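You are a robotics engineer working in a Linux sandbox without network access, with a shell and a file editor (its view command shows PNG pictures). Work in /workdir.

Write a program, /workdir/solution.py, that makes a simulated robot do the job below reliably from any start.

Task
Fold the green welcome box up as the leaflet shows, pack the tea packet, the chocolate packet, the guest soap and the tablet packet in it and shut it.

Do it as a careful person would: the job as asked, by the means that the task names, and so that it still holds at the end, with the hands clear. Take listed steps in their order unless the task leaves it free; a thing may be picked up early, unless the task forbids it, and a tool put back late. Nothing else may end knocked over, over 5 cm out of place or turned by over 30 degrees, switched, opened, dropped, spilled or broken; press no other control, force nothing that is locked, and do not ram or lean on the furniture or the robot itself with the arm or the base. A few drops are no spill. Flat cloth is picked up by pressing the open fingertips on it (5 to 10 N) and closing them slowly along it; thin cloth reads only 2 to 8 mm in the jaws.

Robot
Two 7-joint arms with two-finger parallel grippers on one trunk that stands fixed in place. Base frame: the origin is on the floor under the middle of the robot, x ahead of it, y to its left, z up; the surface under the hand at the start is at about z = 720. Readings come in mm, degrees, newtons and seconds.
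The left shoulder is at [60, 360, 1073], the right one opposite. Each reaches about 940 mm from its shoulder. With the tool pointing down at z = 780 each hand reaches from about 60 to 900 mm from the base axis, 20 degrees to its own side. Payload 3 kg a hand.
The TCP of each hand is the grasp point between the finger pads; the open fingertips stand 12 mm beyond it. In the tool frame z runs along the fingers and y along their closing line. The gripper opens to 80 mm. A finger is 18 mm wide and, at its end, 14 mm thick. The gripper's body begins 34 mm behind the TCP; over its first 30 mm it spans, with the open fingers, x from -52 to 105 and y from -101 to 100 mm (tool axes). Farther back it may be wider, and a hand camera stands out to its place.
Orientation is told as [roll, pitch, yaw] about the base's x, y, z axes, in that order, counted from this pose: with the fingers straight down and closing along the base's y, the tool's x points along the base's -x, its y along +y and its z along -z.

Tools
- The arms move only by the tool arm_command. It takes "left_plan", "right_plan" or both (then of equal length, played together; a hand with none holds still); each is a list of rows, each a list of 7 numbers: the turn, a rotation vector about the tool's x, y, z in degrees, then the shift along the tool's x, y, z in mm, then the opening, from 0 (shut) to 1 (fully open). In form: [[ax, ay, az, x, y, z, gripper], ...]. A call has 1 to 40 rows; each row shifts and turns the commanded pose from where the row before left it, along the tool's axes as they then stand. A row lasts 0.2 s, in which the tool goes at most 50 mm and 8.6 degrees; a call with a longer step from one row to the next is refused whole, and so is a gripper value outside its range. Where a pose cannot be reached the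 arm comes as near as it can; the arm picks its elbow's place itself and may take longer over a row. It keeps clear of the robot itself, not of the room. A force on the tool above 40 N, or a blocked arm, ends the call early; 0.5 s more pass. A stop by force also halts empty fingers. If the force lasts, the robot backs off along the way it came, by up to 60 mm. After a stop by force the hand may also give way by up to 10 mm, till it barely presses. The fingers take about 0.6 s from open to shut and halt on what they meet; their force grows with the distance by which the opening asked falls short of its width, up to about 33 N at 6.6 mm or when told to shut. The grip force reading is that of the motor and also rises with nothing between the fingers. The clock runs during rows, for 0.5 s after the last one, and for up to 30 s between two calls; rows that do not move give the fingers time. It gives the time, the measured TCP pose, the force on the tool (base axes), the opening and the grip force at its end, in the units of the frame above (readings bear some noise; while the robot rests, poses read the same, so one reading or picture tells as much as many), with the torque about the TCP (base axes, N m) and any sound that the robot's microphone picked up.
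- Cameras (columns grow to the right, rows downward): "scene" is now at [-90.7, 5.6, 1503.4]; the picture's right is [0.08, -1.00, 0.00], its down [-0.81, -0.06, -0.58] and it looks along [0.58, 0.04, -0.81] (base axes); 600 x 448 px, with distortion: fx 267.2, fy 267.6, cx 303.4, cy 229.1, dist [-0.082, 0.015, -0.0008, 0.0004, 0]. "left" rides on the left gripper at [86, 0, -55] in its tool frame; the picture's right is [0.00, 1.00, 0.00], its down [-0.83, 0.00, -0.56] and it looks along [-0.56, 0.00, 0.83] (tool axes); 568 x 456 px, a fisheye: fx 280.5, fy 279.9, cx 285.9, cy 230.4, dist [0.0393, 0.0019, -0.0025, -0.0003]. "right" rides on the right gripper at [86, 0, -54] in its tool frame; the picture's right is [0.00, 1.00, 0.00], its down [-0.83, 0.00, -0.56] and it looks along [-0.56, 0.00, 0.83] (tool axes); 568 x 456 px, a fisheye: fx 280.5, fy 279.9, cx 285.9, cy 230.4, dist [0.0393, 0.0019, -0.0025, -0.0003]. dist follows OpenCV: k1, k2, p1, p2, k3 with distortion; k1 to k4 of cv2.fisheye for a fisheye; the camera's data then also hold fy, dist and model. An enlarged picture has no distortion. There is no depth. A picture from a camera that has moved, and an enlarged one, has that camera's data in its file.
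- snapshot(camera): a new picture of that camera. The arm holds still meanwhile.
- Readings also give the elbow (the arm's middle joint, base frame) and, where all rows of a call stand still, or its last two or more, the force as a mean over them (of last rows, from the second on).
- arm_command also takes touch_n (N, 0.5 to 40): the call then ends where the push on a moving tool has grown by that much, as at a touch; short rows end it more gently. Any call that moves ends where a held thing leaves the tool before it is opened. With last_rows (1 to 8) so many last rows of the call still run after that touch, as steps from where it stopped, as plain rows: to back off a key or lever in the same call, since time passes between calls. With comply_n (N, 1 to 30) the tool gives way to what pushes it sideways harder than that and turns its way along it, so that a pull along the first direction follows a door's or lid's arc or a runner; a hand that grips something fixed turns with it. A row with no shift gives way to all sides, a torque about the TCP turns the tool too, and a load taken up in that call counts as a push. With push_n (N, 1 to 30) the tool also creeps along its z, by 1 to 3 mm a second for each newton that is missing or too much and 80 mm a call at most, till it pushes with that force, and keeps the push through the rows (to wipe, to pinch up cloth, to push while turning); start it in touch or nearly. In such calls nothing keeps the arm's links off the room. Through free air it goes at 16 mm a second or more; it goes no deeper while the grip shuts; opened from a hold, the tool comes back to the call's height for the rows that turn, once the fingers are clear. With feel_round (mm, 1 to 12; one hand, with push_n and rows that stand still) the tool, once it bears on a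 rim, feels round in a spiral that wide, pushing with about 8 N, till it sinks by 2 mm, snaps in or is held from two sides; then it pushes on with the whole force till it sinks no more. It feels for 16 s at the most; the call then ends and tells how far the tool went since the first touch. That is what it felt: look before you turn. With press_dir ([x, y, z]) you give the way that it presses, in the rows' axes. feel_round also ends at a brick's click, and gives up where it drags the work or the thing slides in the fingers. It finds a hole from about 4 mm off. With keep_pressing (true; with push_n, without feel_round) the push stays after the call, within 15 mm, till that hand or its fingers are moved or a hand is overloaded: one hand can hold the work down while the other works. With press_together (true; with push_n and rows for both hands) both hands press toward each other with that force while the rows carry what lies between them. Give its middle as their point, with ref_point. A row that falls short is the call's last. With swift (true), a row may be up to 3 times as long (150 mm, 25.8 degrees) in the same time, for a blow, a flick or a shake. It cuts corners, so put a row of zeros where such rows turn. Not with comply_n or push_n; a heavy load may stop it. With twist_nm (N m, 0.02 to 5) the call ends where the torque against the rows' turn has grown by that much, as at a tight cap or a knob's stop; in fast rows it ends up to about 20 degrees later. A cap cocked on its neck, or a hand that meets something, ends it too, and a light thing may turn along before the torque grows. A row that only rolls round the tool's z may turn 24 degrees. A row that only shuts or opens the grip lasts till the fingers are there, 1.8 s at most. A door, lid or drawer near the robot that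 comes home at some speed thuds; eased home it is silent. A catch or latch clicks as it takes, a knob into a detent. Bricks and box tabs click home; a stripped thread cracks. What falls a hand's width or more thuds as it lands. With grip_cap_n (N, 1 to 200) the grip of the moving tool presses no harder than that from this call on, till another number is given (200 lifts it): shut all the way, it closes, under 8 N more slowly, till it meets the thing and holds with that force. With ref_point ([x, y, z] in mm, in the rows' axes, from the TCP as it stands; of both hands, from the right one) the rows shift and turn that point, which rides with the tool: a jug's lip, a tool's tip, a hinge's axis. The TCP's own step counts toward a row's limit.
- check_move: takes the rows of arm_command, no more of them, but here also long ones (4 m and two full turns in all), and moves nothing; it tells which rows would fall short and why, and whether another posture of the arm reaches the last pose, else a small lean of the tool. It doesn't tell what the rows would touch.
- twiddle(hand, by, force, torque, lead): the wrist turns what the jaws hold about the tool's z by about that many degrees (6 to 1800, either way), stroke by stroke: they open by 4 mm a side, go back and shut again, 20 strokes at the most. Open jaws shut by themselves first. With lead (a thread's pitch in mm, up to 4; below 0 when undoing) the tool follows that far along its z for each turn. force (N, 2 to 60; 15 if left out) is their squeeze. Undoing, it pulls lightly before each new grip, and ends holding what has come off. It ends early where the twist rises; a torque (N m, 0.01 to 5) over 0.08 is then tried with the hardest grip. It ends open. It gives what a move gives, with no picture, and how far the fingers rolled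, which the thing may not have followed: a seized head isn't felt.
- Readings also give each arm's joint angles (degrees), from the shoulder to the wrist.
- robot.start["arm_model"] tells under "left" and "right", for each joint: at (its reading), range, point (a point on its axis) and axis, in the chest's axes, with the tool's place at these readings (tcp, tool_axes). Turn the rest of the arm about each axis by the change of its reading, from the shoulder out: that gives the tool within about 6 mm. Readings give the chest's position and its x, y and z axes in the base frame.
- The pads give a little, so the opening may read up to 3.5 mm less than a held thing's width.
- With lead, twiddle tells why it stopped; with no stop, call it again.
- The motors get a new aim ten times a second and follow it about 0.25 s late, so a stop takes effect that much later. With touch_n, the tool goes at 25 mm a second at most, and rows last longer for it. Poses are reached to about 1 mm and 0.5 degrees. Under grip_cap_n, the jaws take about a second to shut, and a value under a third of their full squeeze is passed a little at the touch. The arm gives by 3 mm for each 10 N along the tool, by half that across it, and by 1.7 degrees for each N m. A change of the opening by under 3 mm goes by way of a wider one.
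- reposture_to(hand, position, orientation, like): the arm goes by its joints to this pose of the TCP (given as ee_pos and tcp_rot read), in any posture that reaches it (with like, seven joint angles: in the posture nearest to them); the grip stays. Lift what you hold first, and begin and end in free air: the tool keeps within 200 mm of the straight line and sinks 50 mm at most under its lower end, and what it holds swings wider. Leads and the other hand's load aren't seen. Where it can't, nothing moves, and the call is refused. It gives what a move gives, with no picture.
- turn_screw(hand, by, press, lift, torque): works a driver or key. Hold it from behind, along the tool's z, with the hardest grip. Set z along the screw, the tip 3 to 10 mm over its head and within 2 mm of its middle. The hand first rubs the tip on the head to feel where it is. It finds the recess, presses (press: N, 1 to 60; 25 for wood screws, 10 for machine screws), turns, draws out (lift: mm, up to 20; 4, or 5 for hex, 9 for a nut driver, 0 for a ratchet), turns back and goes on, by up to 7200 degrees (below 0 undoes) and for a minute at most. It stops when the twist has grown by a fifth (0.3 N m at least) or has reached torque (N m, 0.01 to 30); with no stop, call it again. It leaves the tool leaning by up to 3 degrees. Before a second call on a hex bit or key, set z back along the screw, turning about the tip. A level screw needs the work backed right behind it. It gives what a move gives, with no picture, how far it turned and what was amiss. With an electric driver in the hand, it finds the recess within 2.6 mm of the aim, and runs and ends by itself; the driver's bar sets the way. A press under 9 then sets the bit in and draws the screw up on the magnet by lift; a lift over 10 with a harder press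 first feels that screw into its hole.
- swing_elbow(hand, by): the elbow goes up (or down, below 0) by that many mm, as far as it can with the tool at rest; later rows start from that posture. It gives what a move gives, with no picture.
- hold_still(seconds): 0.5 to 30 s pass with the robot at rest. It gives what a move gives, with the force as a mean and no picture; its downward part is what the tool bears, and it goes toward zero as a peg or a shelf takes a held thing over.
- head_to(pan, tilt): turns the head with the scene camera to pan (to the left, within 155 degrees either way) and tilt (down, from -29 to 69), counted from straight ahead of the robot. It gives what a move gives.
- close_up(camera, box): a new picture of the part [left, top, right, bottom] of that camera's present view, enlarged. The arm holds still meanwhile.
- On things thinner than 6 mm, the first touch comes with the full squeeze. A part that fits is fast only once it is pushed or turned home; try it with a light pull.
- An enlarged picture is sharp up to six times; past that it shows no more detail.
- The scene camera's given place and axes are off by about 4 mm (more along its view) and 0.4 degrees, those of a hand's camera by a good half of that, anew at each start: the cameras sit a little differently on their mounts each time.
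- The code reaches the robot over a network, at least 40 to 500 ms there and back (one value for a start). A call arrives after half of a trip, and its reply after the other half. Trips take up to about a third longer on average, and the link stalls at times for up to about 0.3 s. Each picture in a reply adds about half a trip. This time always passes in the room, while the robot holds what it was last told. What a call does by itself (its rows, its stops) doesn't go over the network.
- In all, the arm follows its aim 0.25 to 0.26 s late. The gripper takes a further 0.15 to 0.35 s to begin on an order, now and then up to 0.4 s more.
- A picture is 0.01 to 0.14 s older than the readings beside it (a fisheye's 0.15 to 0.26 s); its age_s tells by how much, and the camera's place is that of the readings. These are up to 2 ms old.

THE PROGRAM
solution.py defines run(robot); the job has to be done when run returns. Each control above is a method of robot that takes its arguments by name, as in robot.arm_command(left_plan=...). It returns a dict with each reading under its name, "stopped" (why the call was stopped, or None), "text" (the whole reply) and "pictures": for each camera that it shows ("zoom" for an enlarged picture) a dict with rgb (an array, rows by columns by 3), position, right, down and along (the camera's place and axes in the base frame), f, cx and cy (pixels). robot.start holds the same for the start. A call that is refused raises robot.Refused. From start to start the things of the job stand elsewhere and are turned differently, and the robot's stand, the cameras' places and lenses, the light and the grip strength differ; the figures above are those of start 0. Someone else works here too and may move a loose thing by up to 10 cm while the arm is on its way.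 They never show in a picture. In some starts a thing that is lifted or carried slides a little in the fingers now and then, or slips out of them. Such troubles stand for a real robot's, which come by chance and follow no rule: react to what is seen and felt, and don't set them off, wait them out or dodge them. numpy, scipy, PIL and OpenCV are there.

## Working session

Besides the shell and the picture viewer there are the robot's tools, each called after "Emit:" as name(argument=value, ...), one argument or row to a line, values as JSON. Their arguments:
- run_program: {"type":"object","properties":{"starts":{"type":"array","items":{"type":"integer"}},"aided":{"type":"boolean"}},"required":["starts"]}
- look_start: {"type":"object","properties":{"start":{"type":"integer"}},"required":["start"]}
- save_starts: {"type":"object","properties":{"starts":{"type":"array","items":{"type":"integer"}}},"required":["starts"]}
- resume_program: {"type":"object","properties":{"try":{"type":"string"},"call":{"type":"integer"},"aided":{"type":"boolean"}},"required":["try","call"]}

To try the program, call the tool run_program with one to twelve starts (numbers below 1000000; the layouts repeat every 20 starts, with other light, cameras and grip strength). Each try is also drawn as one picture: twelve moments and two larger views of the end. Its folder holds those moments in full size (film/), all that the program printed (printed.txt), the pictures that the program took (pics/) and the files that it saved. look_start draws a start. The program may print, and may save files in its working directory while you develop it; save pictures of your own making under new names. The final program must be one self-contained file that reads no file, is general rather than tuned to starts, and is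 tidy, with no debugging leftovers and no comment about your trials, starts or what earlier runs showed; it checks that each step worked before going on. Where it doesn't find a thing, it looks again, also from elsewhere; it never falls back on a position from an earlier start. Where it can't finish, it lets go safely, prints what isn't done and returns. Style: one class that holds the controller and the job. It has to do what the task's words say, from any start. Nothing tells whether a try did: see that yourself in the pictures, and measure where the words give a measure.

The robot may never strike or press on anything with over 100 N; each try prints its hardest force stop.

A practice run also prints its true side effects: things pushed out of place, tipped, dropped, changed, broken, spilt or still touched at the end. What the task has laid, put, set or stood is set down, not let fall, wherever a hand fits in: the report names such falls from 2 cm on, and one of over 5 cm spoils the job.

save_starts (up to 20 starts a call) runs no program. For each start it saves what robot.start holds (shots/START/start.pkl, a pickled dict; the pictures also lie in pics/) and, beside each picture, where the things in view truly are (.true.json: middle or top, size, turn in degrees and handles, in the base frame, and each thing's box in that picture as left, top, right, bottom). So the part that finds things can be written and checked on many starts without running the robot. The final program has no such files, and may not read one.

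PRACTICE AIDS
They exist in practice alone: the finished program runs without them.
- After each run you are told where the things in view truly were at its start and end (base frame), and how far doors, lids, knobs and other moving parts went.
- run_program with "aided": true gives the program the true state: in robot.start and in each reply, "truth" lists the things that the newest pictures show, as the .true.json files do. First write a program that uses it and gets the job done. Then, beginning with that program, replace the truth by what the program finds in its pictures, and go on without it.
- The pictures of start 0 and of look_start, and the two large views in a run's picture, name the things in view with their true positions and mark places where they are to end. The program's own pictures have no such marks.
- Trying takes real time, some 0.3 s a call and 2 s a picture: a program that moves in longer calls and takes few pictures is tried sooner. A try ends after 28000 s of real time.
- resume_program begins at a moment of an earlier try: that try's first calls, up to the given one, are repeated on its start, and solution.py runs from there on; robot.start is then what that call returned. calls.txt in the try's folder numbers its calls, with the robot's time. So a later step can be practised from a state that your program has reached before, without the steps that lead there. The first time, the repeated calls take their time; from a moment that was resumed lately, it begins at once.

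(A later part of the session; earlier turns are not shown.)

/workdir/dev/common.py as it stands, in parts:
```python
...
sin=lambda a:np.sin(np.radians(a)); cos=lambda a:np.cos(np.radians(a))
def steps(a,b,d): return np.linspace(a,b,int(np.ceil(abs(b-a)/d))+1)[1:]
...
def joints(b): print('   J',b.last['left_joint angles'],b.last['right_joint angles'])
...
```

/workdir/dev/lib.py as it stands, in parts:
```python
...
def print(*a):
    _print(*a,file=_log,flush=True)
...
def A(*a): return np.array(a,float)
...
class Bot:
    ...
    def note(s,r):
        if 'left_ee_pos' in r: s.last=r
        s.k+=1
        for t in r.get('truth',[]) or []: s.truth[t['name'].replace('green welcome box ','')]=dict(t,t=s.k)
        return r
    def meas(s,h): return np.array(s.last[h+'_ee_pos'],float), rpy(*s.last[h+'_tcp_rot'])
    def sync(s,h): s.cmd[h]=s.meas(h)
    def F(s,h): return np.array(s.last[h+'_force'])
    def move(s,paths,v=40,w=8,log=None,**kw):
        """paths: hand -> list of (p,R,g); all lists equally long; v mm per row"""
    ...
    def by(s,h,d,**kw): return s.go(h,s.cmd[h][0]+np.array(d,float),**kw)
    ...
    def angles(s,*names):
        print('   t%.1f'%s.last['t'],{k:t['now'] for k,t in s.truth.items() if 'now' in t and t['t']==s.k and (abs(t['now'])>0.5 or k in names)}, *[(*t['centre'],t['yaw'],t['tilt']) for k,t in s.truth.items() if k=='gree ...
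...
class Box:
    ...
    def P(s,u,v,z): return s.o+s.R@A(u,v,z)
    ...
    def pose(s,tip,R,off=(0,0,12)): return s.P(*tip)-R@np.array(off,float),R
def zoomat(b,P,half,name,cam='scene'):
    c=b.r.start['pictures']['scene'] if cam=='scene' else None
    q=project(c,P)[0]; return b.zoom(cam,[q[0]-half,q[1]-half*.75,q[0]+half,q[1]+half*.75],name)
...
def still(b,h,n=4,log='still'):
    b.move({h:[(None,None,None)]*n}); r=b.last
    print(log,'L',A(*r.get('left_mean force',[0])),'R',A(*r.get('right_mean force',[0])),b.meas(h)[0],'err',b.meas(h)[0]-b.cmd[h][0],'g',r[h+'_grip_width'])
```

```bash
cd /workdir; ls; ls dev; cat dev/lib.py; cat dev/common.py; cat dev/mk.sh dev/last.sh
```

```text
__pycache__
all.png
dev
pics
runs
shots
solution.py
start0
common.py
e1.py
e10.py
e11.py
e12.py
e13.py
e14.py
e15.py
e16.py
e17.py
e18.py
e2.py
e3.py
e4.py
e5.py
e6.py
e7.py
e8.py
e9.py
geo.py
last.sh
lib.py
mk.sh
poses.npy
rect.npy
rect.py
sheet.py
import numpy as np, pickle, cv2
from PIL import Image
from scipy.spatial.transform import Rotation as Rot, Slerp
np.set_printoptions(precision=1,suppress=True,linewidth=200)
_log=open('log.txt','w') if __name__!='lib' else None
_print=print
def print(*a):
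    _print(*a,file=_log,flush=True)
R0=np.diag([-1.,1,-1])
def rx(a): return Rot.from_euler('x',a,degrees=True).as_matrix()
def ry(a): return Rot.from_euler('y',a,degrees=True).as_matrix()
def rz(a): return Rot.from_euler('z',a,degrees=True).as_matrix()
def rpy(r,p,y): return rz(y)@ry(p)@rx(r)@R0
def A(*a): return np.array(a,float)
L,Rr='left','right'
class Bot:
    def __init__(s,robot):
        s.r=robot; s.last=robot.start; s.cmd={}; s.g={}; s.n=0; s.k=0; s.truth={}
        for h in (L,Rr):
            s.sync(h); s.g[h]=min(1,max(0,s.last[h+'_grip_width']/80))
            if s.g[h]<.02: s.g[h]=0
        s.note(robot.start)
    def note(s,r):
        if 'left_ee_pos' in r: s.last=r
        s.k+=1
        for t in r.get('truth',[]) or []: s.truth[t['name'].replace('green welcome box ','')]=dict(t,t=s.k)
        return r
    def meas(s,h): return np.array(s.last[h+'_ee_pos'],float), rpy(*s.last[h+'_tcp_rot'])
    def sync(s,h): s.cmd[h]=s.meas(h)
    def F(s,h): return np.array(s.last[h+'_force'])
    def move(s,paths,v=40,w=8,log=None,**kw):
        """paths: hand -> list of (p,R,g); all lists equally long; v mm per row"""
        rows={h:[] for h in paths}; cur={h:s.cmd[h]+(s.g[h],) for h in paths}; poses={h:[] for h in paths}
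        for k in range(max(len(p) for p in paths.values())):
            n=1; tg={}
            for h in paths:
                p,R,g=paths[h][min(k,len(paths[h])-1)]
                p0,Ra,g0=cur[h]
                p=p0 if p is None else np.array(p,float); R=Ra if R is None else R; g=g0 if g is None else g
                tg[h]=(p,R,g)
                n=max(n,int(np.ceil(np.linalg.norm(p-p0)/v-1e-6)),int(np.ceil(np.degrees(Rot.from_matrix(Ra.T@R).magnitude())/w-1e-6)))
            for h in paths:
                p0,Ra,g0=cur[h]; p,R,g=tg[h]; rv=Rot.from_matrix(Ra.T@R).as_rotvec()/n
                Rk=Ra
                for i in range(n):
                    rows[h].append([float(x) for x in (*np.degrees(rv),*(Rk.T@(p-p0)/n),g0+(g-g0)*(i+1)/n)])
                    rows[h][-1][6]=min(1.,max(0.,rows[h][-1][6]))
                    Rk=Rk@Rot.from_rotvec(rv).as_matrix(); poses[h].append((p0+(p-p0)*(i+1)/n,Rk))
                cur[h]=tg[h]
        N=len(next(iter(rows.values())))
        for i in range(0,N,40):
            r=s.note(s.r.arm_command(**{h+'_plan':rows[h][i:i+40] for h in paths},**kw))
            for h in paths:
                j=min(N,i+40)-1; s.cmd[h]=poses[h][j]; s.g[h]=rows[h][j][6]
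            if r['stopped'] or 'push_n' in kw or 'comply_n' in kw:
                for h in paths: s.sync(h)
            if r['stopped']: break
        extra=[l for l in r['text'].split('\n') if not l.startswith(('t:','left_','right_','chest','head pan','left joints','right joints'))]
        if log is not None or extra or r['stopped']:
            print('t%.1f'%r['t'],log or '',*[f"{h[0]} {s.meas(h)[0]} err{s.meas(h)[0]-s.cmd[h][0]} {np.degrees(Rot.from_matrix(s.cmd[h][1].T@s.meas(h)[1]).magnitude()):.1f}d F{s.F(h)} g{r[h+'_grip_width']}" for h in paths],(r['stopped'] or '')[:90].replace('the force on the tool','F'),*[e[:200] for e in extra if e!=r['stopped']])
        return r
    def go(s,h,p=None,R=None,g=None,**kw): return s.move({h:[(p,R,g)]},**kw)
    def by(s,h,d,**kw): return s.go(h,s.cmd[h][0]+np.array(d,float),**kw)
    def keep(s,r,key,name):
        s.n+=1; p=r['pictures'][key]
        pickle.dump(dict(p,truth=r.get('truth')),open(f'{s.n:02d}_{name}.pkl','wb')); Image.fromarray(p['rgb']).save(f'{s.n:02d}_{name}.png'); return p
    def snap(s,cam,name): return s.keep(s.note(s.r.snapshot(camera=cam)),cam,name)
    def zoom(s,cam,box,name): return s.keep(s.note(s.r.close_up(camera=cam,box=[int(b) for b in box])),'zoom',name)
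    def angles(s,*names):
        print('   t%.1f'%s.last['t'],{k:t['now'] for k,t in s.truth.items() if 'now' in t and t['t']==s.k and (abs(t['now'])>0.5 or k in names)}, *[(*t['centre'],t['yaw'],t['tilt']) for k,t in s.truth.items() if k=='green welcome box' and t['t']==s.k])
def project(c,P):
    P=np.atleast_2d(P)-c['position']; x=P@c['right']; y=P@c['down']; z=P@c['along']
    m=c.get('model')
    if m=='fisheye':
        r=np.hypot(x,y); th=np.arctan2(r,z); k=c['dist']; d=th*(1+k[0]*th**2+k[1]*th**4+k[2]*th**6+k[3]*th**8)/np.maximum(r,1e-9); x,y=x*d,y*d
    else:
        x,y=x/z,y/z
        if m=='radial':
            k1,k2,p1,p2,k3=c['dist']; r2=x*x+y*y; d=1+k1*r2+k2*r2**2+k3*r2**3
            x,y=x*d+2*p1*x*y+p2*(r2+2*x*x),y*d+p1*(r2+2*y*y)+2*p2*x*y
    return np.c_[c['f']*x+c['cx'],c.get('fy',c['f'])*y+c['cy']]
def lookat(campos,target,up=(0,0,1)):
    """tool pose whose camera stands at campos and looks at target"""
    al=np.array(target,float)-campos; al/=np.linalg.norm(al)
    dn=np.array(up,float); dn=dn-al*(dn@al); dn/=np.linalg.norm(dn); rt=np.cross(dn,al)
    C=np.array([[0,1,0],[-.8269,0,-.5625],[-.5625,0,.8269]]).T
    R=np.c_[rt,dn,al]@C.T; R=Rot.from_matrix(R).as_matrix()
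    return np.array(campos,float)-R@A(86,0,-55),R

class Box:
    def __init__(s,x,y,yaw): s.o=A(x,y,720); s.R=rz(yaw); s.yaw=yaw
    def P(s,u,v,z): return s.o+s.R@A(u,v,z)
    def T(s,yaw=0,roll=0,pitch=0): return s.R@ry(pitch)@rx(roll)@rz(yaw)@R0
    def pose(s,tip,R,off=(0,0,12)): return s.P(*tip)-R@np.array(off,float),R
def zoomat(b,P,half,name,cam='scene'):
    c=b.r.start['pictures']['scene'] if cam=='scene' else None
    q=project(c,P)[0]; return b.zoom(cam,[q[0]-half,q[1]-half*.75,q[0]+half,q[1]+half*.75],name)
def truebox(b):
    g=[t for k,t in b.truth.items() if 'axis' in t and k in('left outer wall','right outer wall') and t['t']==b.k]
    t=b.truth['green welcome box']; yaw=t['yaw']+90
    return Box(t['centre'][0],t['centre'][1],yaw)
def still(b,h,n=4,log='still'):
    b.move({h:[(None,None,None)]*n}); r=b.last
    print(log,'L',A(*r.get('left_mean force',[0])),'R',A(*r.get('right_mean force',[0])),b.meas(h)[0],'err',b.meas(h)[0]-b.cmd[h][0],'g',r[h+'_grip_width'])
import time
S=(None,None,None)
sin=lambda a:np.sin(np.radians(a)); cos=lambda a:np.cos(np.radians(a))
def steps(a,b,d): return np.linspace(a,b,int(np.ceil(abs(b-a)/d))+1)[1:]
def hold(b,h,B,tip,T,off,n=22,g=1,want=(0,0)):
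    b.move({h:[B.pose((tip[0],tip[1],7),T,off)+(g,)]})
    b.by(h,[0,0,-12],v=2,touch_n=3); a=T[:,2]
    F=B.R@A(*want,0)+A(0,0,-n); d=F+(F@a)*a; d/=np.linalg.norm(d); pd=list(T.T@d)
    b.move({h:[S]*3},push_n=float(F@d),keep_pressing=True,log='press',press_dir=pd)
    for k in range(2):
        e=(F+b.F(h))*A(1,1,0)
        if np.linalg.norm(e)<2.5: break
        b.move({h:[(b.cmd[h][0]+e/7,None,None),S,S]},v=.5,push_n=float(F@d),keep_pressing=True,log='trim',press_dir=pd)
def joints(b): print('   J',b.last['left_joint angles'],b.last['right_joint angles'])
def rowsfor(start,poses):
    p0,Ra=start[:2]; out=[]
    for q in poses:
        p,R=q[:2]; g=q[2] if len(q)>2 and q[2] is not None else 1
        out.append([float(x) for x in (*np.degrees(Rot.from_matrix(Ra.T@R).as_rotvec()),*(Ra.T@(p-p0)),g)]); p0,Ra=p,R
    return out
def check(b,paths):
    return b.r.check_move(**{h+'_plan':rowsfor(b.cmd[h],paths[h]) for h in paths})
#!/bin/bash
cd /workdir/dev; cat lib.py "$@" > ../solution.py; python3 -m py_compile ../solution.py
#!/bin/bash
d=$(ls -d /workdir/runs/* | tail -1); cat $d/log.txt | cut -c1-330
```

```bash
cd /workdir/dev; cat e13.py; echo ------; cat e18.py; cat ../tries/026_start0/calls.txt 2>/dev/null | head -30; ls ../*/ | head -50
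```

```text
def run(robot):
    t0=time.time()
    b=Bot(robot); B=Box(365.04,24.62,1.42); H,P=Rr,L
    Z=lambda n:(zoomat(b,B.P(0,0,20),75,n))
    TL=B.T(yaw=180,pitch=23); oL=(9,0,12); T=B.T(0,pitch=1); off=(-9,0,12)
    b.move({H:[(A(500,-170,930),rpy(0,0,90),1),B.pose((60,-30,100),TL,oL)+(1,),B.pose((18,0,20),TL,oL)+(1,)],P:[(A(420,220,880),None,.5),B.pose((-121,120,40),T,off)+(.5,),B.pose((-121,0,7),T,off)+(.5,)]},log='go'); joints(b)
    print(b.last['right_elbow']); b.note(robot.swing_elbow(hand=H,by=-100)); joints(b); print(b.last['right_elbow'])
    print(check(b,{P:[(b.cmd[P][0]+A(100,0,0),b.cmd[P][1],.5)]})['text'])
    hold(b,H,B,(18,0),TL,oL,n=22,want=(-4,0))
    b.by(P,[0,0,-15],v=2,touch_n=2)
    b.by(P,B.R@A(3,0,0.2),v=1); pd=list(T.T@B.R@A(1,0,0))
    b.move({P:[S]*6},push_n=9,press_dir=pd,log='push'); b.angles()
    p0=b.cmd[P][0].copy()
    b.move({P:[(p0+B.R@A(58.5*(1-cos(a))-1.5*sin(a),0,58.5*sin(a)),None,None) for a in steps(0,34,2)]},push_n=9,press_dir=pd,log='lift'); b.angles()
    b.move({P:[(b.cmd[P][0]+B.R@A(-10,0,-8),None,None),B.pose((-122,0,12),T,off)+(None,),S,S]},v=15,log='re'); b.angles(); b.sync(P)
    if b.truth['front wall']['now']<6: Z('fail'); return
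    b.move({P:[B.pose((-116,0,3),T,off)+(None,),S]},v=5)
    def pt(a):
        al=np.interp(a,[25,70],[0,25]); Ta=B.T(0,pitch=-al)
        w=lambda r:A(-56.5-r*cos(a)-1.5*sin(a),0,1.5+r*sin(a)-1.5*cos(a))
        tip=w(45) if a>90-al else w(58.5)+13.5*A(sin(al),0,-cos(al))
        tip[2]=max(tip[2],3)
        return B.pose(tip,Ta,off)+(None,)
    a0=14
    for a,wait in ((60,0),(90,8),(107,0)):
        b.move({P:[pt(t) for t in steps(a0,a,6)]},v=8,log=''); still(b,P,6,f'to{a}'); b.angles()
        if wait: b.note(robot.hold_still(seconds=wait)); still(b,P,6); b.angles()
        a0=a-35
        b.move({P:[pt(t) for t in steps(a,a0,11)]},v=10); b.angles()
    b.note(robot.hold_still(seconds=3)); b.angles(); Z('wall'); joints(b)
    print('real',time.time()-t0,b.last['t'])
------
def run(robot):
    b=Bot(robot); B=Box(365.04,24.62,1.42); H,P=Rr,L
    ang=lambda:b.truth['front wall']['now']
    b.by(P,[-3,0,8],v=4)
    for name,T,off,g,v,N in [('y',B.T(-90),(0,14,12),0,30,8)]:
        print('---',name,N)
        b.move({P:[B.pose((-121,v,7),T,off)+(g,),S]}); b.sync(P); b.by(P,[0,0,-15],v=1.5,touch_n=1.5); z0=b.meas(P)[0][2]
        b.by(P,B.R@A(3,0,0.2),v=1); pd=list(T.T@B.R@A(1,0,0))
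        b.move({P:[S]*6},push_n=N,press_dir=pd,log='push')
        for k in range(13):
            b.move({P:[(b.cmd[P][0]+A(0,0,2.5),None,None),S]},v=2.5,push_n=N,press_dir=pd)
            print('  ',b.meas(P)[0],b.last['left_tcp_rot'],b.F(P),ang(),'slip %.1f'%(b.meas(P)[0][2]-z0-58.5*sin(ang())),b.F(H))
            if b.F(P)[0]>-1: break
../__pycache__/:
solution.cpython-313.pyc

../dev/:
common.py
e1.py
e10.py
e11.py
e12.py
e13.py
e14.py
e15.py
e16.py
e17.py
e18.py
e2.py
e3.py
e4.py
e5.py
e6.py
e7.py
e8.py
e9.py
geo.py
last.sh
lib.py
mk.sh
poses.npy
rect.npy
rect.py
sheet.py

../pics/:

../runs/:
002_start0
003_start0
004_start0
005_start0
006_start0
007_start0
008_start0
009_start0
010_start0
011_start0
012_start0
013_start0
014_start0
015_start0
016_start0
```

View /workdir/start0/pics/000_scene.png

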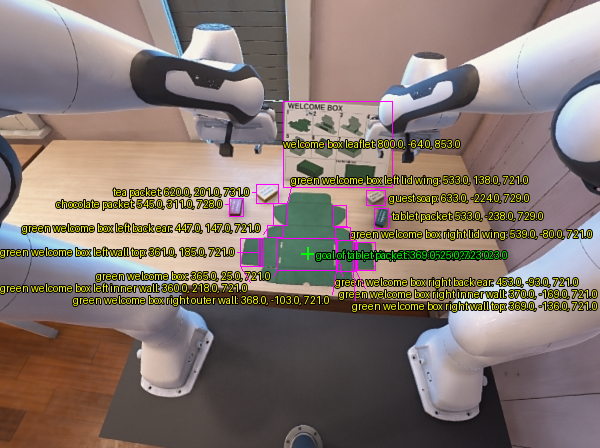

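```bash
cd /workdir; cat runs/030_start0/log.txt | cut -c1-250; cat runs/026_start0/calls.txt | cut -c1-200; ls runs/030_start0 runs/030_start0/film; ls shots/0 shots/0/pics; cat shots/0/pics/*scene.true.json | head -150
```

```text
--- y 8
t22.7  l [230.   52.5 732.5] err[0. 0. 0.] 0.0d F[ 0.7  0.2 -0.8] g0.0 stopped in row 7 (left hand): F changed by as much as was asked; the c
t26.0 push l [236.3  52.5 732.6] err[0. 0. 0.] 0.0d F[-6.7  1.6  1.4] g0.0 
   [236.4  52.7 734.2] [-0.1, 0.2, -88.7] [-7.4  0.9 -1.1] 1.3 slip 0.4 [ 1.9 -3.  23. ]
   [236.4  52.7 736.4] [-0.1, 0.3, -88.7] [-7.   1.4 -1.1] 3.6 slip 0.2 [ 1.5 -3.8 23.5]
   [236.7  52.6 738.7] [-0.1, 0.3, -88.7] [-7.1  1.9 -1.2] 5.8 slip 0.3 [ 0.2 -2.5 23.6]
   [236.9  52.8 741.1] [-0.1, 0.3, -88.7] [-6.5  0.7 -1.3] 8.1 slip 0.4 [ 0.5 -3.3 23.1]
   [237.4  52.9 744. ] [-0.1, 0.2, -88.8] [-7.2  0.8 -1.3] 11.1 slip 0.2 [ 2.2 -2.9 24.7]
   [237.9  52.8 745.9] [-0.1, 0.2, -88.7] [-6.4  2.7 -2.2] 12.9 slip 0.3 [ 1.1 -3.2 23.8]
   [238.5  52.6 748.2] [-0.1, 0.3, -88.7] [-6.2  1.4 -3.2] 15.0 slip 0.6 [ 1. -4. 24.]
   [239.5  52.8 751. ] [-0.1, 0.2, -88.8] [-7.2 -0.6 -3.1] 16.7 slip 1.7 [ 1.2 -3.2 22.3]
   [240.2  52.9 753.5] [-0.1, 0.2, -88.7] [-5.4  1.1 -2.5] 18.8 slip 2.1 [ 1.4 -2.7 23.3]
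   [243.4  52.5 756.9] [0.2, 0.1, -88.6] [ 0.2  0.2 -0.4] 2.7 slip 21.6 [ 1.5 -2.8 24. ]
1 6.2 s arm_command
2 8.0 s swing_elbow
3 8.1 s check_move
4 8.9 s arm_command
5 10.4 s arm_command
6 11.6 s arm_command
7 13.1 s arm_command
8 14.5 s arm_command
9 16.2 s arm_command
10 17.7 s arm_command
11 19.6 s arm_command
12 23.6 s arm_command
13 25.5 s arm_command
14 25.6 s close_up
runs/030_start0:
calls.txt
film
film.png
log.txt
printed.txt
solution.py

runs/030_start0/film:
00_14s.png
01_14s.png
02_21s.png
03_21s.png
04_26s.png
05_26s.png
06_31s.png
07_31s.png
08_37s.png
09_37s.png
10_37s.png
11_37s.png
shots/0:
pics
start.pkl

shots/0/pics:
000_left.json
000_left.png
000_left.true.json
000_right.json
000_right.png
000_right.true.json
000_scene.json
000_scene.png
000_scene.true.json
{"time_s": 0.0, "things": [{"name": "green welcome box", "centre": [365.0, 25.0, 721.0], "size": [196.0, 113.0, 3.0], "yaw": -89.0, "tilt": 0, "foot_top_z": [720.0, 723.0], "box": [277, 238, 337, 270]}, {"name": "tea packet", "centre": [620.0, 201.0, 731.0], "size": [70.0, 50.0, 22.0], "yaw": 140.0, "tilt": 0, "foot_top_z": [720.0, 742.0], "box": [256, 184, 278, 203]}, {"name": "green welcome box inside", "top": [369.0, 25.0, 723.0], "size": [152.0, 86.0], "yaw": -89.0}, {"name": "chocolate packet", "centre": [545.0, 311.0, 728.0], "size": [80.0, 42.0, 17.0], "yaw": -176.0, "tilt": 0, "foot_top_z": [720.0, 737.0], "box": [229, 198, 243, 216]}, {"name": "guest soap", "centre": [633.0, -224.0, 729.0], "size": [62.0, 40.0, 19.0], "yaw": -53.0, "tilt": 0, "foot_top_z": [720.0, 739.0], "box": [366, 190, 385, 205]}, {"name": "tablet packet", "centre": [533.0, -238.0, 729.0], "size": [78.0, 34.0, 18.0], "yaw": 161.0, "tilt": 0, "foot_top_z": [720.0, 738.0], "box": [374, 208, 388, 228]}, {"name": "green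 welcome box right lid wing", "centre": [539.0, -80.0, 721.0], "handles": [[551.0, -100.0, 721.0]], "moves": "turns", "axis": [-1.0, -0.03, 0.0], "pivot": [536.0, -58.0, 721.0], "now": 0.0, "shut_open": [90.0, 0.0], "box": [333, 205, 346, 226]}, {"name": "green welcome box right back ear", "centre": [453.0, -93.0, 721.0], "handles": [[449.0, -113.0, 721.0]], "moves": "turns", "axis": [-1.0, -0.03, 0.0], "pivot": [454.0, -68.0, 721.0], "now": 0.0, "shut_open": [90.0, 0.0], "box": [335, 227, 350, 240]}, {"name": "welcome box leaflet", "centre": [800.0, -64.0, 853.0], "size": [420.0, 193.0, 265.0], "yaw": -91.0, "tilt": 0, "foot_top_z": [720.0, 985.0], "box": [283, 101, 392, 187]}, {"name": "green welcome box right inner wall", "centre": [370.0, -169.0, 721.0], "handles": [[371.0, -190.0, 721.0]], "moves": "turns", "axis": [-1.0, -0.03, 0.0], "pivot": [369.0, -140.0, 721.0], "now": 0.0, "shut_open": [90.0, 0.0], "box": [355, 242, 375, 270]}, {"name": "green welcome box left back ear", "centre": [447.0, 147.0, 721.0], "handles": [[442.0, 166.0, 721.0]], "moves": "turns", "axis": [1.0, 0.03, 0.0], "pivot": [449.0, 122.0, 721.0], "now": 0.0, "shut_open": [90.0, 0.0], "box": [267, 225, 282, 237]}, {"name": "green welcome box right wall top", "centre": [369.0, -136.0, 721.0], "moves": "turns", "axis": [-1.0, -0.03, 0.0], "pivot": [369.0, -133.0, 721.0], "now": 0.0, "shut_open": [90.0, 0.0], "box": [353, 242, 357, 270]}, {"name": "green welcome box left lid wing", "centre": [533.0, 138.0, 721.0], "handles": [[545.0, 158.0, 721.0]], "moves": "turns", "axis": [1.0, 0.03, 0.0], "pivot": [532.0, 116.0, 721.0], "now": 0.0, "shut_open": [90.0, 0.0], "box": [273, 203, 287, 225]}, {"name": "green welcome box left inner wall", "centre": [360.0, 218.0, 721.0], "handles": [[360.0, 239.0, 721.0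]], "moves": "turns", "axis": [1.0, 0.03, 0.0], "pivot": [361.0, 189.0, 721.0], "now": 0.0, "shut_open": [90.0, 0.0], "box": [240, 238, 261, 266]}, {"name": "green welcome box left wall top", "centre": [361.0, 185.0, 721.0], "moves": "turns", "axis": [1.0, 0.03, 0.0], "pivot": [361.0, 182.0, 721.0], "now": 0.0, "shut_open": [90.0, 0.0], "box": [258, 238, 263, 266]}, {"name": "green welcome box right outer wall", "centre": [368.0, -103.0, 721.0], "moves": "turns", "axis": [-1.0, -0.03, 0.0], "pivot": [368.0, -74.0, 721.0], "now": -0.0, "shut_open": [90.0, 0.0], "box": [336, 240, 356, 271]}]}
```

```bash
cd /workdir/dev; cat > e19.py <<'E'
def run(robot):
    b=Bot(robot); B=Box(365.04,24.62,1.42); H,P=Rr,L
    Z=lambda n:(zoomat(b,B.P(0,0,20),75,n))
    b.by(P,[-3,0,8],v=4)
    T=B.T(-90); off=(0,14,12); v=26; N=12
    b.move({P:[B.pose((-120,v,7),T,off)+(0,),S]}); b.sync(P); b.by(P,[0,0,-15],v=1.5,touch_n=1.5); z0=b.meas(P)[0][2]
    b.by(P,B.R@A(3,0,0.2),v=1); pd=list(T.T@B.R@A(1,0,0))
    b.move({P:[S]*5},push_n=N,press_dir=pd,log='push'); b.angles()
    p0=b.cmd[P][0].copy()
    b.move({P:[(p0+B.R@A(58.5*(1-cos(a)),0,58.5*sin(a)*.9),None,None) for a in steps(0,27,3)]},push_n=N,press_dir=pd,log='lift'); b.angles(); print(b.F(H))
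    b.move({P:[B.pose((-58-58.5*cos(45),v,58.5*sin(45)-12),T,off)+(None,),S]},v=5,log='45'); b.angles()
    T=B.T(0,pitch=1); off=(-9,0,12)
    b.move({P:[B.pose((-128,v,20),B.T(-90),(0,14,12))+(None,),B.pose((-120,0,10),T,off)+(.3,),S]},v=15,log='re'); b.angles(); b.sync(P)
    if b.truth['front wall']['now']<6: return
    def pt(a):
        al=np.interp(a,[25,70],[0,25]); Ta=B.T(0,pitch=-al)
        w=lambda r:A(-56.5-r*cos(a)-1.5*sin(a),0,1.5+r*sin(a)-1.5*cos(a))
        tip=w(45) if a>90-al else w(58.5)+13.5*A(sin(al),0,-cos(al))
        tip[2]=max(tip[2],3)
        return B.pose(tip,Ta,off)+(None,)
    a0=24
    for a,wait in ((65,0),(90,8),(107,0)):
        b.move({P:[pt(t) for t in steps(a0,a,6)]},v=8,log=''); still(b,P,4,f'to{a}'); b.angles()
        if wait: b.note(robot.hold_still(seconds=wait)); still(b,P,4); b.angles()
        a0=a-35
        b.move({P:[pt(t) for t in steps(a,a0,11)]},v=10); b.angles()
    b.note(robot.hold_still(seconds=3)); b.angles(); joints(b)
E
./mk.sh common.py e19.py
```

```text
(no output)
```

Emit:
resume_program(
  try="026_start0",
  call=9,
  aided=true,
)

```text
start 0: the program ran to its end; ended at 33 s after 8 calls; force stops 1, the hardest at 40 N; side effects: wb box is still touched; picture: runs/031_start0/film.png
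truly, at the start (base frame, mm): green welcome box middle [365.0, 25.0, 721.0], turned -89.0 degrees; tea packet middle [620.0, 201.0, 731.0], turned 140.0 degrees; green welcome box inside top [369.0, 25.0, 723.0], turned -89.0 degrees; chocolate packet middle [545.0, 311.0, 728.0], turned -176.0 degrees; guest soap middle [633.0, -224.0, 729.0], turned -53.0 degrees; tablet packet middle [533.0, -238.0, 729.0], turned 161.0 degrees; green welcome box right lid wing middle [539.0, -80.0, 721.0], turned to 0.0 degrees (shut 90.0, open 0.0); green welcome box right back ear middle [453.0, -93.0, 721.0], turned to 0.0 degrees (shut 90.0, open 0.0); welcome box leaflet middle [800.0, -64.0, 853.0], turned -91.0 degrees; green welcome box right inner wall middle [370.0, -169.0, 721.0], turned to 0.0 degrees (shut 90.0, open 0.0); green welcome box left back ear middle [447.0, 147.0, 721.0], turned to 0.0 degrees (shut 90.0, open 0.0); green welcome box right wall top middle [369.0, -136.0, 721.0], turned to 0.0 degrees (shut 90.0, open 0.0); green welcome box left lid wing middle [533.0, 138.0, 721.0], turned to 0.0 degrees (shut 90.0, open 0.0); green welcome box left inner wall middle [360.0, 218.0, 721.0], turned to 0.0 degrees (shut 90.0, open 0.0); green welcome box left wall top middle [361.0, 185.0, 721.0], turned to 0.0 degrees (shut 90.0, open 0.0); green welcome box right outer wall middle [368.0, -103.0, 721.0], turned to -0.0 degrees (shut 90.0, open 0.0)
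truly, at the end (base frame, mm): green welcome box middle [381.0, 25.0, 721.0], turned -90.0 degrees; green welcome box inside top [385.0, 25.0, 723.0], turned -90.0 degrees; guest soap middle [633.0, -224.0, 729.0], turned -53.0 degrees; tablet packet middle [533.0, -238.0, 729.0], turned 161.0 degrees; green welcome box front wall middle [296.0, 24.0, 722.0], turned to 0.8 degrees (shut 90.0, open 0.0); green welcome box back wall middle [468.0, 26.0, 721.0], turned to 0.0 degrees (shut 90.0, open 0.0); green welcome box left outer wall middle [380.0, 153.0, 721.0], turned to 0.0 degrees (shut 90.0, open 0.0); green welcome box right outer wall middle [383.0, -103.0, 722.0], turned to 0.0 degrees (shut 90.0, open 0.0); green welcome box right front ear middle [298.0, -96.0, 722.0], turned to 0.0 degrees (shut 90.0, open 0.0); green welcome box left front ear middle [296.0, 144.0, 722.0], turned to 0.0 degrees (shut 90.0, open 0.0); green welcome box left back ear middle [465.0, 145.0, 722.0], turned to 0.0 degrees (shut 90.0, open 0.0); green welcome box right back ear middle [467.0, -94.0, 722.0], turned to 0.0 degrees (shut 90.0, open 0.0); green welcome box left wall top middle [380.0, 186.0, 722.0], turned to 0.0 degrees (shut 90.0, open 0.0); green welcome box right wall top middle [383.0, -136.0, 722.0], turned to 0.0 degrees (shut 90.0, open 0.0); green welcome box lid middle [552.0, 26.0, 721.0], turned to -0.0 degrees (shut 90.0, open 0.0); green welcome box left inner wall middle [380.0, 218.0, 722.0], turned to -0.0 degrees (shut 90.0, open 0.0)
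truly, parts that move: green welcome box right lid wing turns from 90 (shut) to 0 (open) degrees: 0 at the start, 0 to 0 on the way, 0 at the end; green welcome box right back ear turns from 90 (shut) to 0 (open) degrees: 0 at the start, 0 to 0 on the way, 0 at the end; green welcome box right inner wall turns from 90 (shut) to 0 (open) degrees: 0 at the start, 0 to 0 on the way, 0 at the end; green welcome box left back ear turns from 90 (shut) to 0 (open) degrees: 0 at the start, 0 to 0 on the way, 0 at the end; green welcome box right wall top turns from 90 (shut) to 0 (open) degrees: 0 at the start, 0 to 0 on the way, 0 at the end; green welcome box left lid wing turns from 90 (shut) to 0 (open) degrees: 0 at the start, 0 to 0 on the way, 0 at the end; green welcome box left inner wall turns from 90 (shut) to 0 (open) degrees: 0 at the start, 0 to 0 on the way, -0 at the end; green welcome box left wall top turns from 90 (shut) to 0 (open) degrees: 0 at the start, 0 to 0 on the way, 0 at the end
```

```bash
cd /workdir/dev; ./last.sh
```

```text
t22.5  l [230.9  47.8 732.6] err[0. 0. 0.] 0.0d F[ 1.3 -0.1 -0.7] g0.0 stopped in row 7 (left hand): F passed its limit at 40 N (the readings stops so far: 1, the hardest at 40 N
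t24.0  l [234.4  47.7 732.3] err[ 0.5 -0.2 -0.5] 0.1d F[0.  0.2 0.9] g0.0  stops so far: 1, the hardest at 40 N
t25.6 push l [247.3  49.2 732.4] err[0. 0. 0.] 0.0d F[-1.3  1.  -0.1] g0.0  stops so far: 1, the hardest at 40 N
   t25.6 {} (377.0, 25.0, 721.0, -89.0, 0)
t28.1 lift l [256.1  50.4 751.6] err[0. 0. 0.] 0.0d F[-14.5  -0.4 -10.6] g0.0  stops so far: 1, the hardest at 40 N
   t28.1 {'front wall': 0.8} (382.0, 24.0, 722.0, -89.0, 0)
[14.8 -0.3  9.9]
t29.5 45 l [255.   46.8 765.7] err[ 3.9 -1.   4.3] 1.2d F[-3.6  0.6 -0.1] g0.0  stops so far: 1, the hardest at 40 N
   t29.5 {'front wall': 0.8} (382.0, 25.0, 721.0, -90.0, 0)
t33.4 re l [242.1  19.5 747.2] err[ 5.8 -1.9  5. ] 1.0d F[ 0.7 -0.3  0.7] g24.0  stops so far: 1, the hardest at 40 N
   t33.4 {'front wall': 0.8} (381.0, 25.0, 721.0, -90.0, 0)
```

```bash
cd /workdir/dev; python3 - <<'E'
s=open('e19.py').read()
s=s.replace("b.move({P:[B.pose((-120,v,7),T,off)+(0,),S]}); b.sync(P); b.by(P,[0,0,-15],v=1.5,touch_n=1.5); z0=b.meas(P)[0][2]",
"""b.move({P:[B.pose((-119,v,4),T,off)+(0,),S]}); b.sync(P); r=b.by(P,[0,0,-8],v=.8,touch_n=1.5); z0=b.meas(P)[0][2]
    if b.F(H)[2]<15: press(b,H,B)""")
s='''def press(b,h,B,n=22,want=(-4,0)):
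    b.sync(h); T=b.cmd[h][1]; a=T[:,2]
    F=B.R@A(*want,0)+A(0,0,-n); d=F+(F@a)*a; d/=np.linalg.norm(d); pd=list(T.T@d)
    b.move({h:[S]*3},push_n=float(F@d),keep_pressing=True,log='press',press_dir=pd)
'''+s
s=s.replace("b.by(P,B.R@A(3,0,0.2),v=1)","b.by(P,B.R@A(2,0,0.3),v=1)")
open('e19.py','w').write(s)
E
./mk.sh common.py e19.py
```

```text
(no output)
```

Emit:
resume_program(
  try="026_start0",
  call=9,
  aided=true,
)

```text
start 0: the program ran to its end; ended at 63 s after 20 calls; force stops 1, the hardest at 40 N; side effects: none; picture: runs/032_start0/film.png
truly, at the start (base frame, mm): green welcome box middle [365.0, 25.0, 721.0], turned -89.0 degrees; tea packet middle [620.0, 201.0, 731.0], turned 140.0 degrees; green welcome box inside top [369.0, 25.0, 723.0], turned -89.0 degrees; chocolate packet middle [545.0, 311.0, 728.0], turned -176.0 degrees; guest soap middle [633.0, -224.0, 729.0], turned -53.0 degrees; tablet packet middle [533.0, -238.0, 729.0], turned 161.0 degrees; green welcome box right lid wing middle [539.0, -80.0, 721.0], turned to 0.0 degrees (shut 90.0, open 0.0); green welcome box right back ear middle [453.0, -93.0, 721.0], turned to 0.0 degrees (shut 90.0, open 0.0); welcome box leaflet middle [800.0, -64.0, 853.0], turned -91.0 degrees; green welcome box right inner wall middle [370.0, -169.0, 721.0], turned to 0.0 degrees (shut 90.0, open 0.0); green welcome box left back ear middle [447.0, 147.0, 721.0], turned to 0.0 degrees (shut 90.0, open 0.0); green welcome box right wall top middle [369.0, -136.0, 721.0], turned to 0.0 degrees (shut 90.0, open 0.0); green welcome box left lid wing middle [533.0, 138.0, 721.0], turned to 0.0 degrees (shut 90.0, open 0.0); green welcome box left inner wall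 middle [360.0, 218.0, 721.0], turned to 0.0 degrees (shut 90.0, open 0.0); green welcome box left wall top middle [361.0, 185.0, 721.0], turned to 0.0 degrees (shut 90.0, open 0.0); green welcome box right outer wall middle [368.0, -103.0, 721.0], turned to -0.0 degrees (shut 90.0, open 0.0)
truly, at the end (base frame, mm): green welcome box middle [373.0, 26.0, 721.0], turned -89.0 degrees; tea packet middle [620.0, 201.0, 731.0], turned 140.0 degrees; green welcome box inside top [377.0, 26.0, 723.0], turned -89.0 degrees; chocolate packet middle [545.0, 311.0, 728.0], turned -176.0 degrees; guest soap middle [633.0, -224.0, 729.0], turned -53.0 degrees; tablet packet middle [533.0, -238.0, 729.0], turned 161.0 degrees; green welcome box front wall middle [288.0, 25.0, 725.0], turned to 7.3 degrees (shut 90.0, open 0.0); green welcome box back wall middle [459.0, 28.0, 721.0], turned to -0.0 degrees (shut 90.0, open 0.0); green welcome box right front ear middle [291.0, -95.0, 725.0], turned to 0.0 degrees (shut 90.0, open 0.0); green welcome box right outer wall middle [375.0, -102.0, 722.0], turned to 0.2 degrees (shut 90.0, open 0.0); green welcome box left front ear middle [287.0, 144.0, 725.0], turned to 0.0 degrees (shut 90.0, open 0.0); green welcome box left outer wall middle [371.0, 154.0, 722.0], turned to 0.2 degrees (shut 90.0, open 0.0); green welcome box right back ear middle [460.0, -92.0, 722.0], turned to 0.2 degrees (shut 90.0, open 0.0); green welcome box left back ear middle [456.0, 147.0, 722.0], turned to 0.1 degrees (shut 90.0, open 0.0); green welcome box right wall top middle [376.0, -135.0, 722.0], turned to -0.0 degrees (shut 90.0, open 0.0); green welcome box left wall top middle [370.0, 187.0, 722.0], turned to -0.1 degrees (shut 90.0,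 open 0.0)
truly, parts that move: green welcome box right lid wing turns from 90 (shut) to 0 (open) degrees: 0 at the start, 0 to 0 on the way, 0 at the end; green welcome box right back ear turns from 90 (shut) to 0 (open) degrees: 0 at the start, 0 to 0.2 on the way, 0.2 at the end; green welcome box right inner wall turns from 90 (shut) to 0 (open) degrees: 0 at the start, 0 to 0 on the way, -0 at the end; green welcome box left back ear turns from 90 (shut) to 0 (open) degrees: 0 at the start, 0 to 0.2 on the way, 0.1 at the end; green welcome box right wall top turns from 90 (shut) to 0 (open) degrees: 0 at the start, 0 to 0 on the way, -0 at the end; green welcome box left lid wing turns from 90 (shut) to 0 (open) degrees: 0 at the start, 0 to 0 on the way, 0 at the end; green welcome box left inner wall turns from 90 (shut) to 0 (open) degrees: 0 at the start, 0 to 0 on the way, -0 at the end; green welcome box left wall top turns from 90 (shut) to 0 (open) degrees: 0 at the start, -0.1 to 0 on the way, -0.1 at the end
```

```bash
cd /workdir/dev; ./last.sh
```

```text
t22.8  l [232.   47.9 732.3] err[0. 0. 0.] 0.0d F[0.2 0.3 1.4] g0.0 stopped in row 7 (left hand): F changed by as much as was asked; the c
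t25.7 push l [237.   48.2 732.7] err[0. 0. 0.] 0.0d F[-12.1   1.3   1.1] g0.0 
   t25.7 {} (365.0, 25.0, 721.0, -89.0, 0)
t28.1 lift l [242.7  49.2 755.6] err[0. 0. 0.] 0.0d F[-8.9  0.7 -0.7] g0.0 
   t28.1 {'front wall': 22.5} (367.0, 25.0, 721.0, -89.0, 0)
[ 3.6 -2.6 22.1]
t29.5 45 l [246.7  48.6 759.9] err[0. 0. 0.] 0.0d F[ 0.9 -0.3  0.9] g0.0 stopped in row 4 (right hand): F passed its limit at 40 N (the reading stops so far: 1, the hardest at 40 N
   t29.5 {'front wall': 7.3} (372.0, 25.0, 722.0, -89.0, 0)
t33.1 re l [236.5  21.9 742.4] err[0.2 0.5 0.2] 0.1d F[ 0.   0.6 -0.5] g23.9  stops so far: 1, the hardest at 40 N
   t33.1 {'front wall': 7.3} (372.0, 25.0, 721.0, -89.0, 0)
t35.4  l [275.   22.2 769.4] err[ 0.3 -0.2  0.3] 0.4d F[-0.2 -0.5  0.7] g23.9  stops so far: 1, the hardest at 40 N
t36.8  l [274.6  22.2 769.1] err[-0.1 -0.2  0. ] 0.3d F[-0.1  0.   0.6] g23.9  stops so far: 1, the hardest at 40 N
to65 L [ 0.1 -0.  -0.1] R [0.3 0.  0.4] [274.6  22.2 769.1] err [-0.1 -0.2  0. ] g 23.9
   t36.8 {'front wall': 7.3} (373.0, 25.0, 721.0, -89.0, 0)
t38.3  l [247.6  21.2 747.6] err[-0.6 -0.5  0.1] 0.2d F[-0.9  0.1 -0.4] g23.9  stops so far: 1, the hardest at 40 N
   t38.3 {'front wall': 7.3} (373.0, 26.0, 722.0, -89.0, 0)
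t40.9  l [293.2  23.  773.9] err[-0.6  0.1  0.3] 0.2d F[-0.5 -0.9  0.4] g23.9  stops so far: 1, the hardest at 40 N
t42.4  l [293.1  23.2 773.8] err[-0.7  0.3  0.2] 0.2d F[-0.4 -0.7 -0.6] g23.9  stops so far: 1, the hardest at 40 N
to90 L [-0.   0.  -0.1] R [ 0.1 -0.1  0.1] [293.1  23.2 773.8] err [-0.7  0.3  0.2] g 23.9
   t42.4 {'front wall': 7.3} (373.0, 26.0, 721.0, -89.0, 0)
t52.4  l [293.1  23.1 773.8] err[-0.7  0.2  0.2] 0.2d F[-0.5  0.  -0.2] g23.9  stops so far: 1, the hardest at 40 N
still L [-0.1 -0.3  0.1] R [ 0.1 -0.1  0.1] [293.1  23.1 773.8] err [-0.7  0.2  0.2] g 23.9
   t52.4 {'front wall': 7.3} (373.0, 26.0, 721.0, -89.0, 0)
t53.9  l [264.7  22.1 764. ] err[-0.9 -0.1 -0.5] 0.3d F[-0.2 -0.1 -0.1] g23.9  stops so far: 1, the hardest at 40 N
   t53.9 {'front wall': 7.3} (373.0, 26.0, 722.0, -89.0, 0)
t56.4  l [307.1  23.8 770.8] err[ 0.   0.6 -1.2] 0.1d F[-0.4 -0.3  0.4] g23.9  stops so far: 1, the hardest at 40 N
t57.8  l [307.   23.8 770.8] err[-0.1  0.6 -1.2] 0.1d F[ 0.2 -0.8 -0.5] g23.9  stops so far: 1, the hardest at 40 N
to107 L [-0.1  0.1  0.1] R [ 0.1  0.1 -0. ] [307.   23.8 770.8] err [-0.1  0.6 -1.2] g 23.9
   t57.8 {'front wall': 7.3} (373.0, 26.0, 721.0, -89.0, 0)
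t59.2  l [279.8  23.2 770.2] err[-0.2  0.7 -0.7] 0.1d F[0.1 0.6 0.6] g23.9  stops so far: 1, the hardest at 40 N
   t59.2 {'front wall': 7.3} (373.0, 26.0, 721.0, -89.0, 0)
   t62.9 {'front wall': 7.3} (373.0, 26.0, 721.0, -89.0, 0)
   J [119.2, 34.2, -49.8, 157.7, -9.5, -7.3, 87.0] [-12.8, 62.2, 55.7, 118.7, -48.1, 52.0, -107.6]
```

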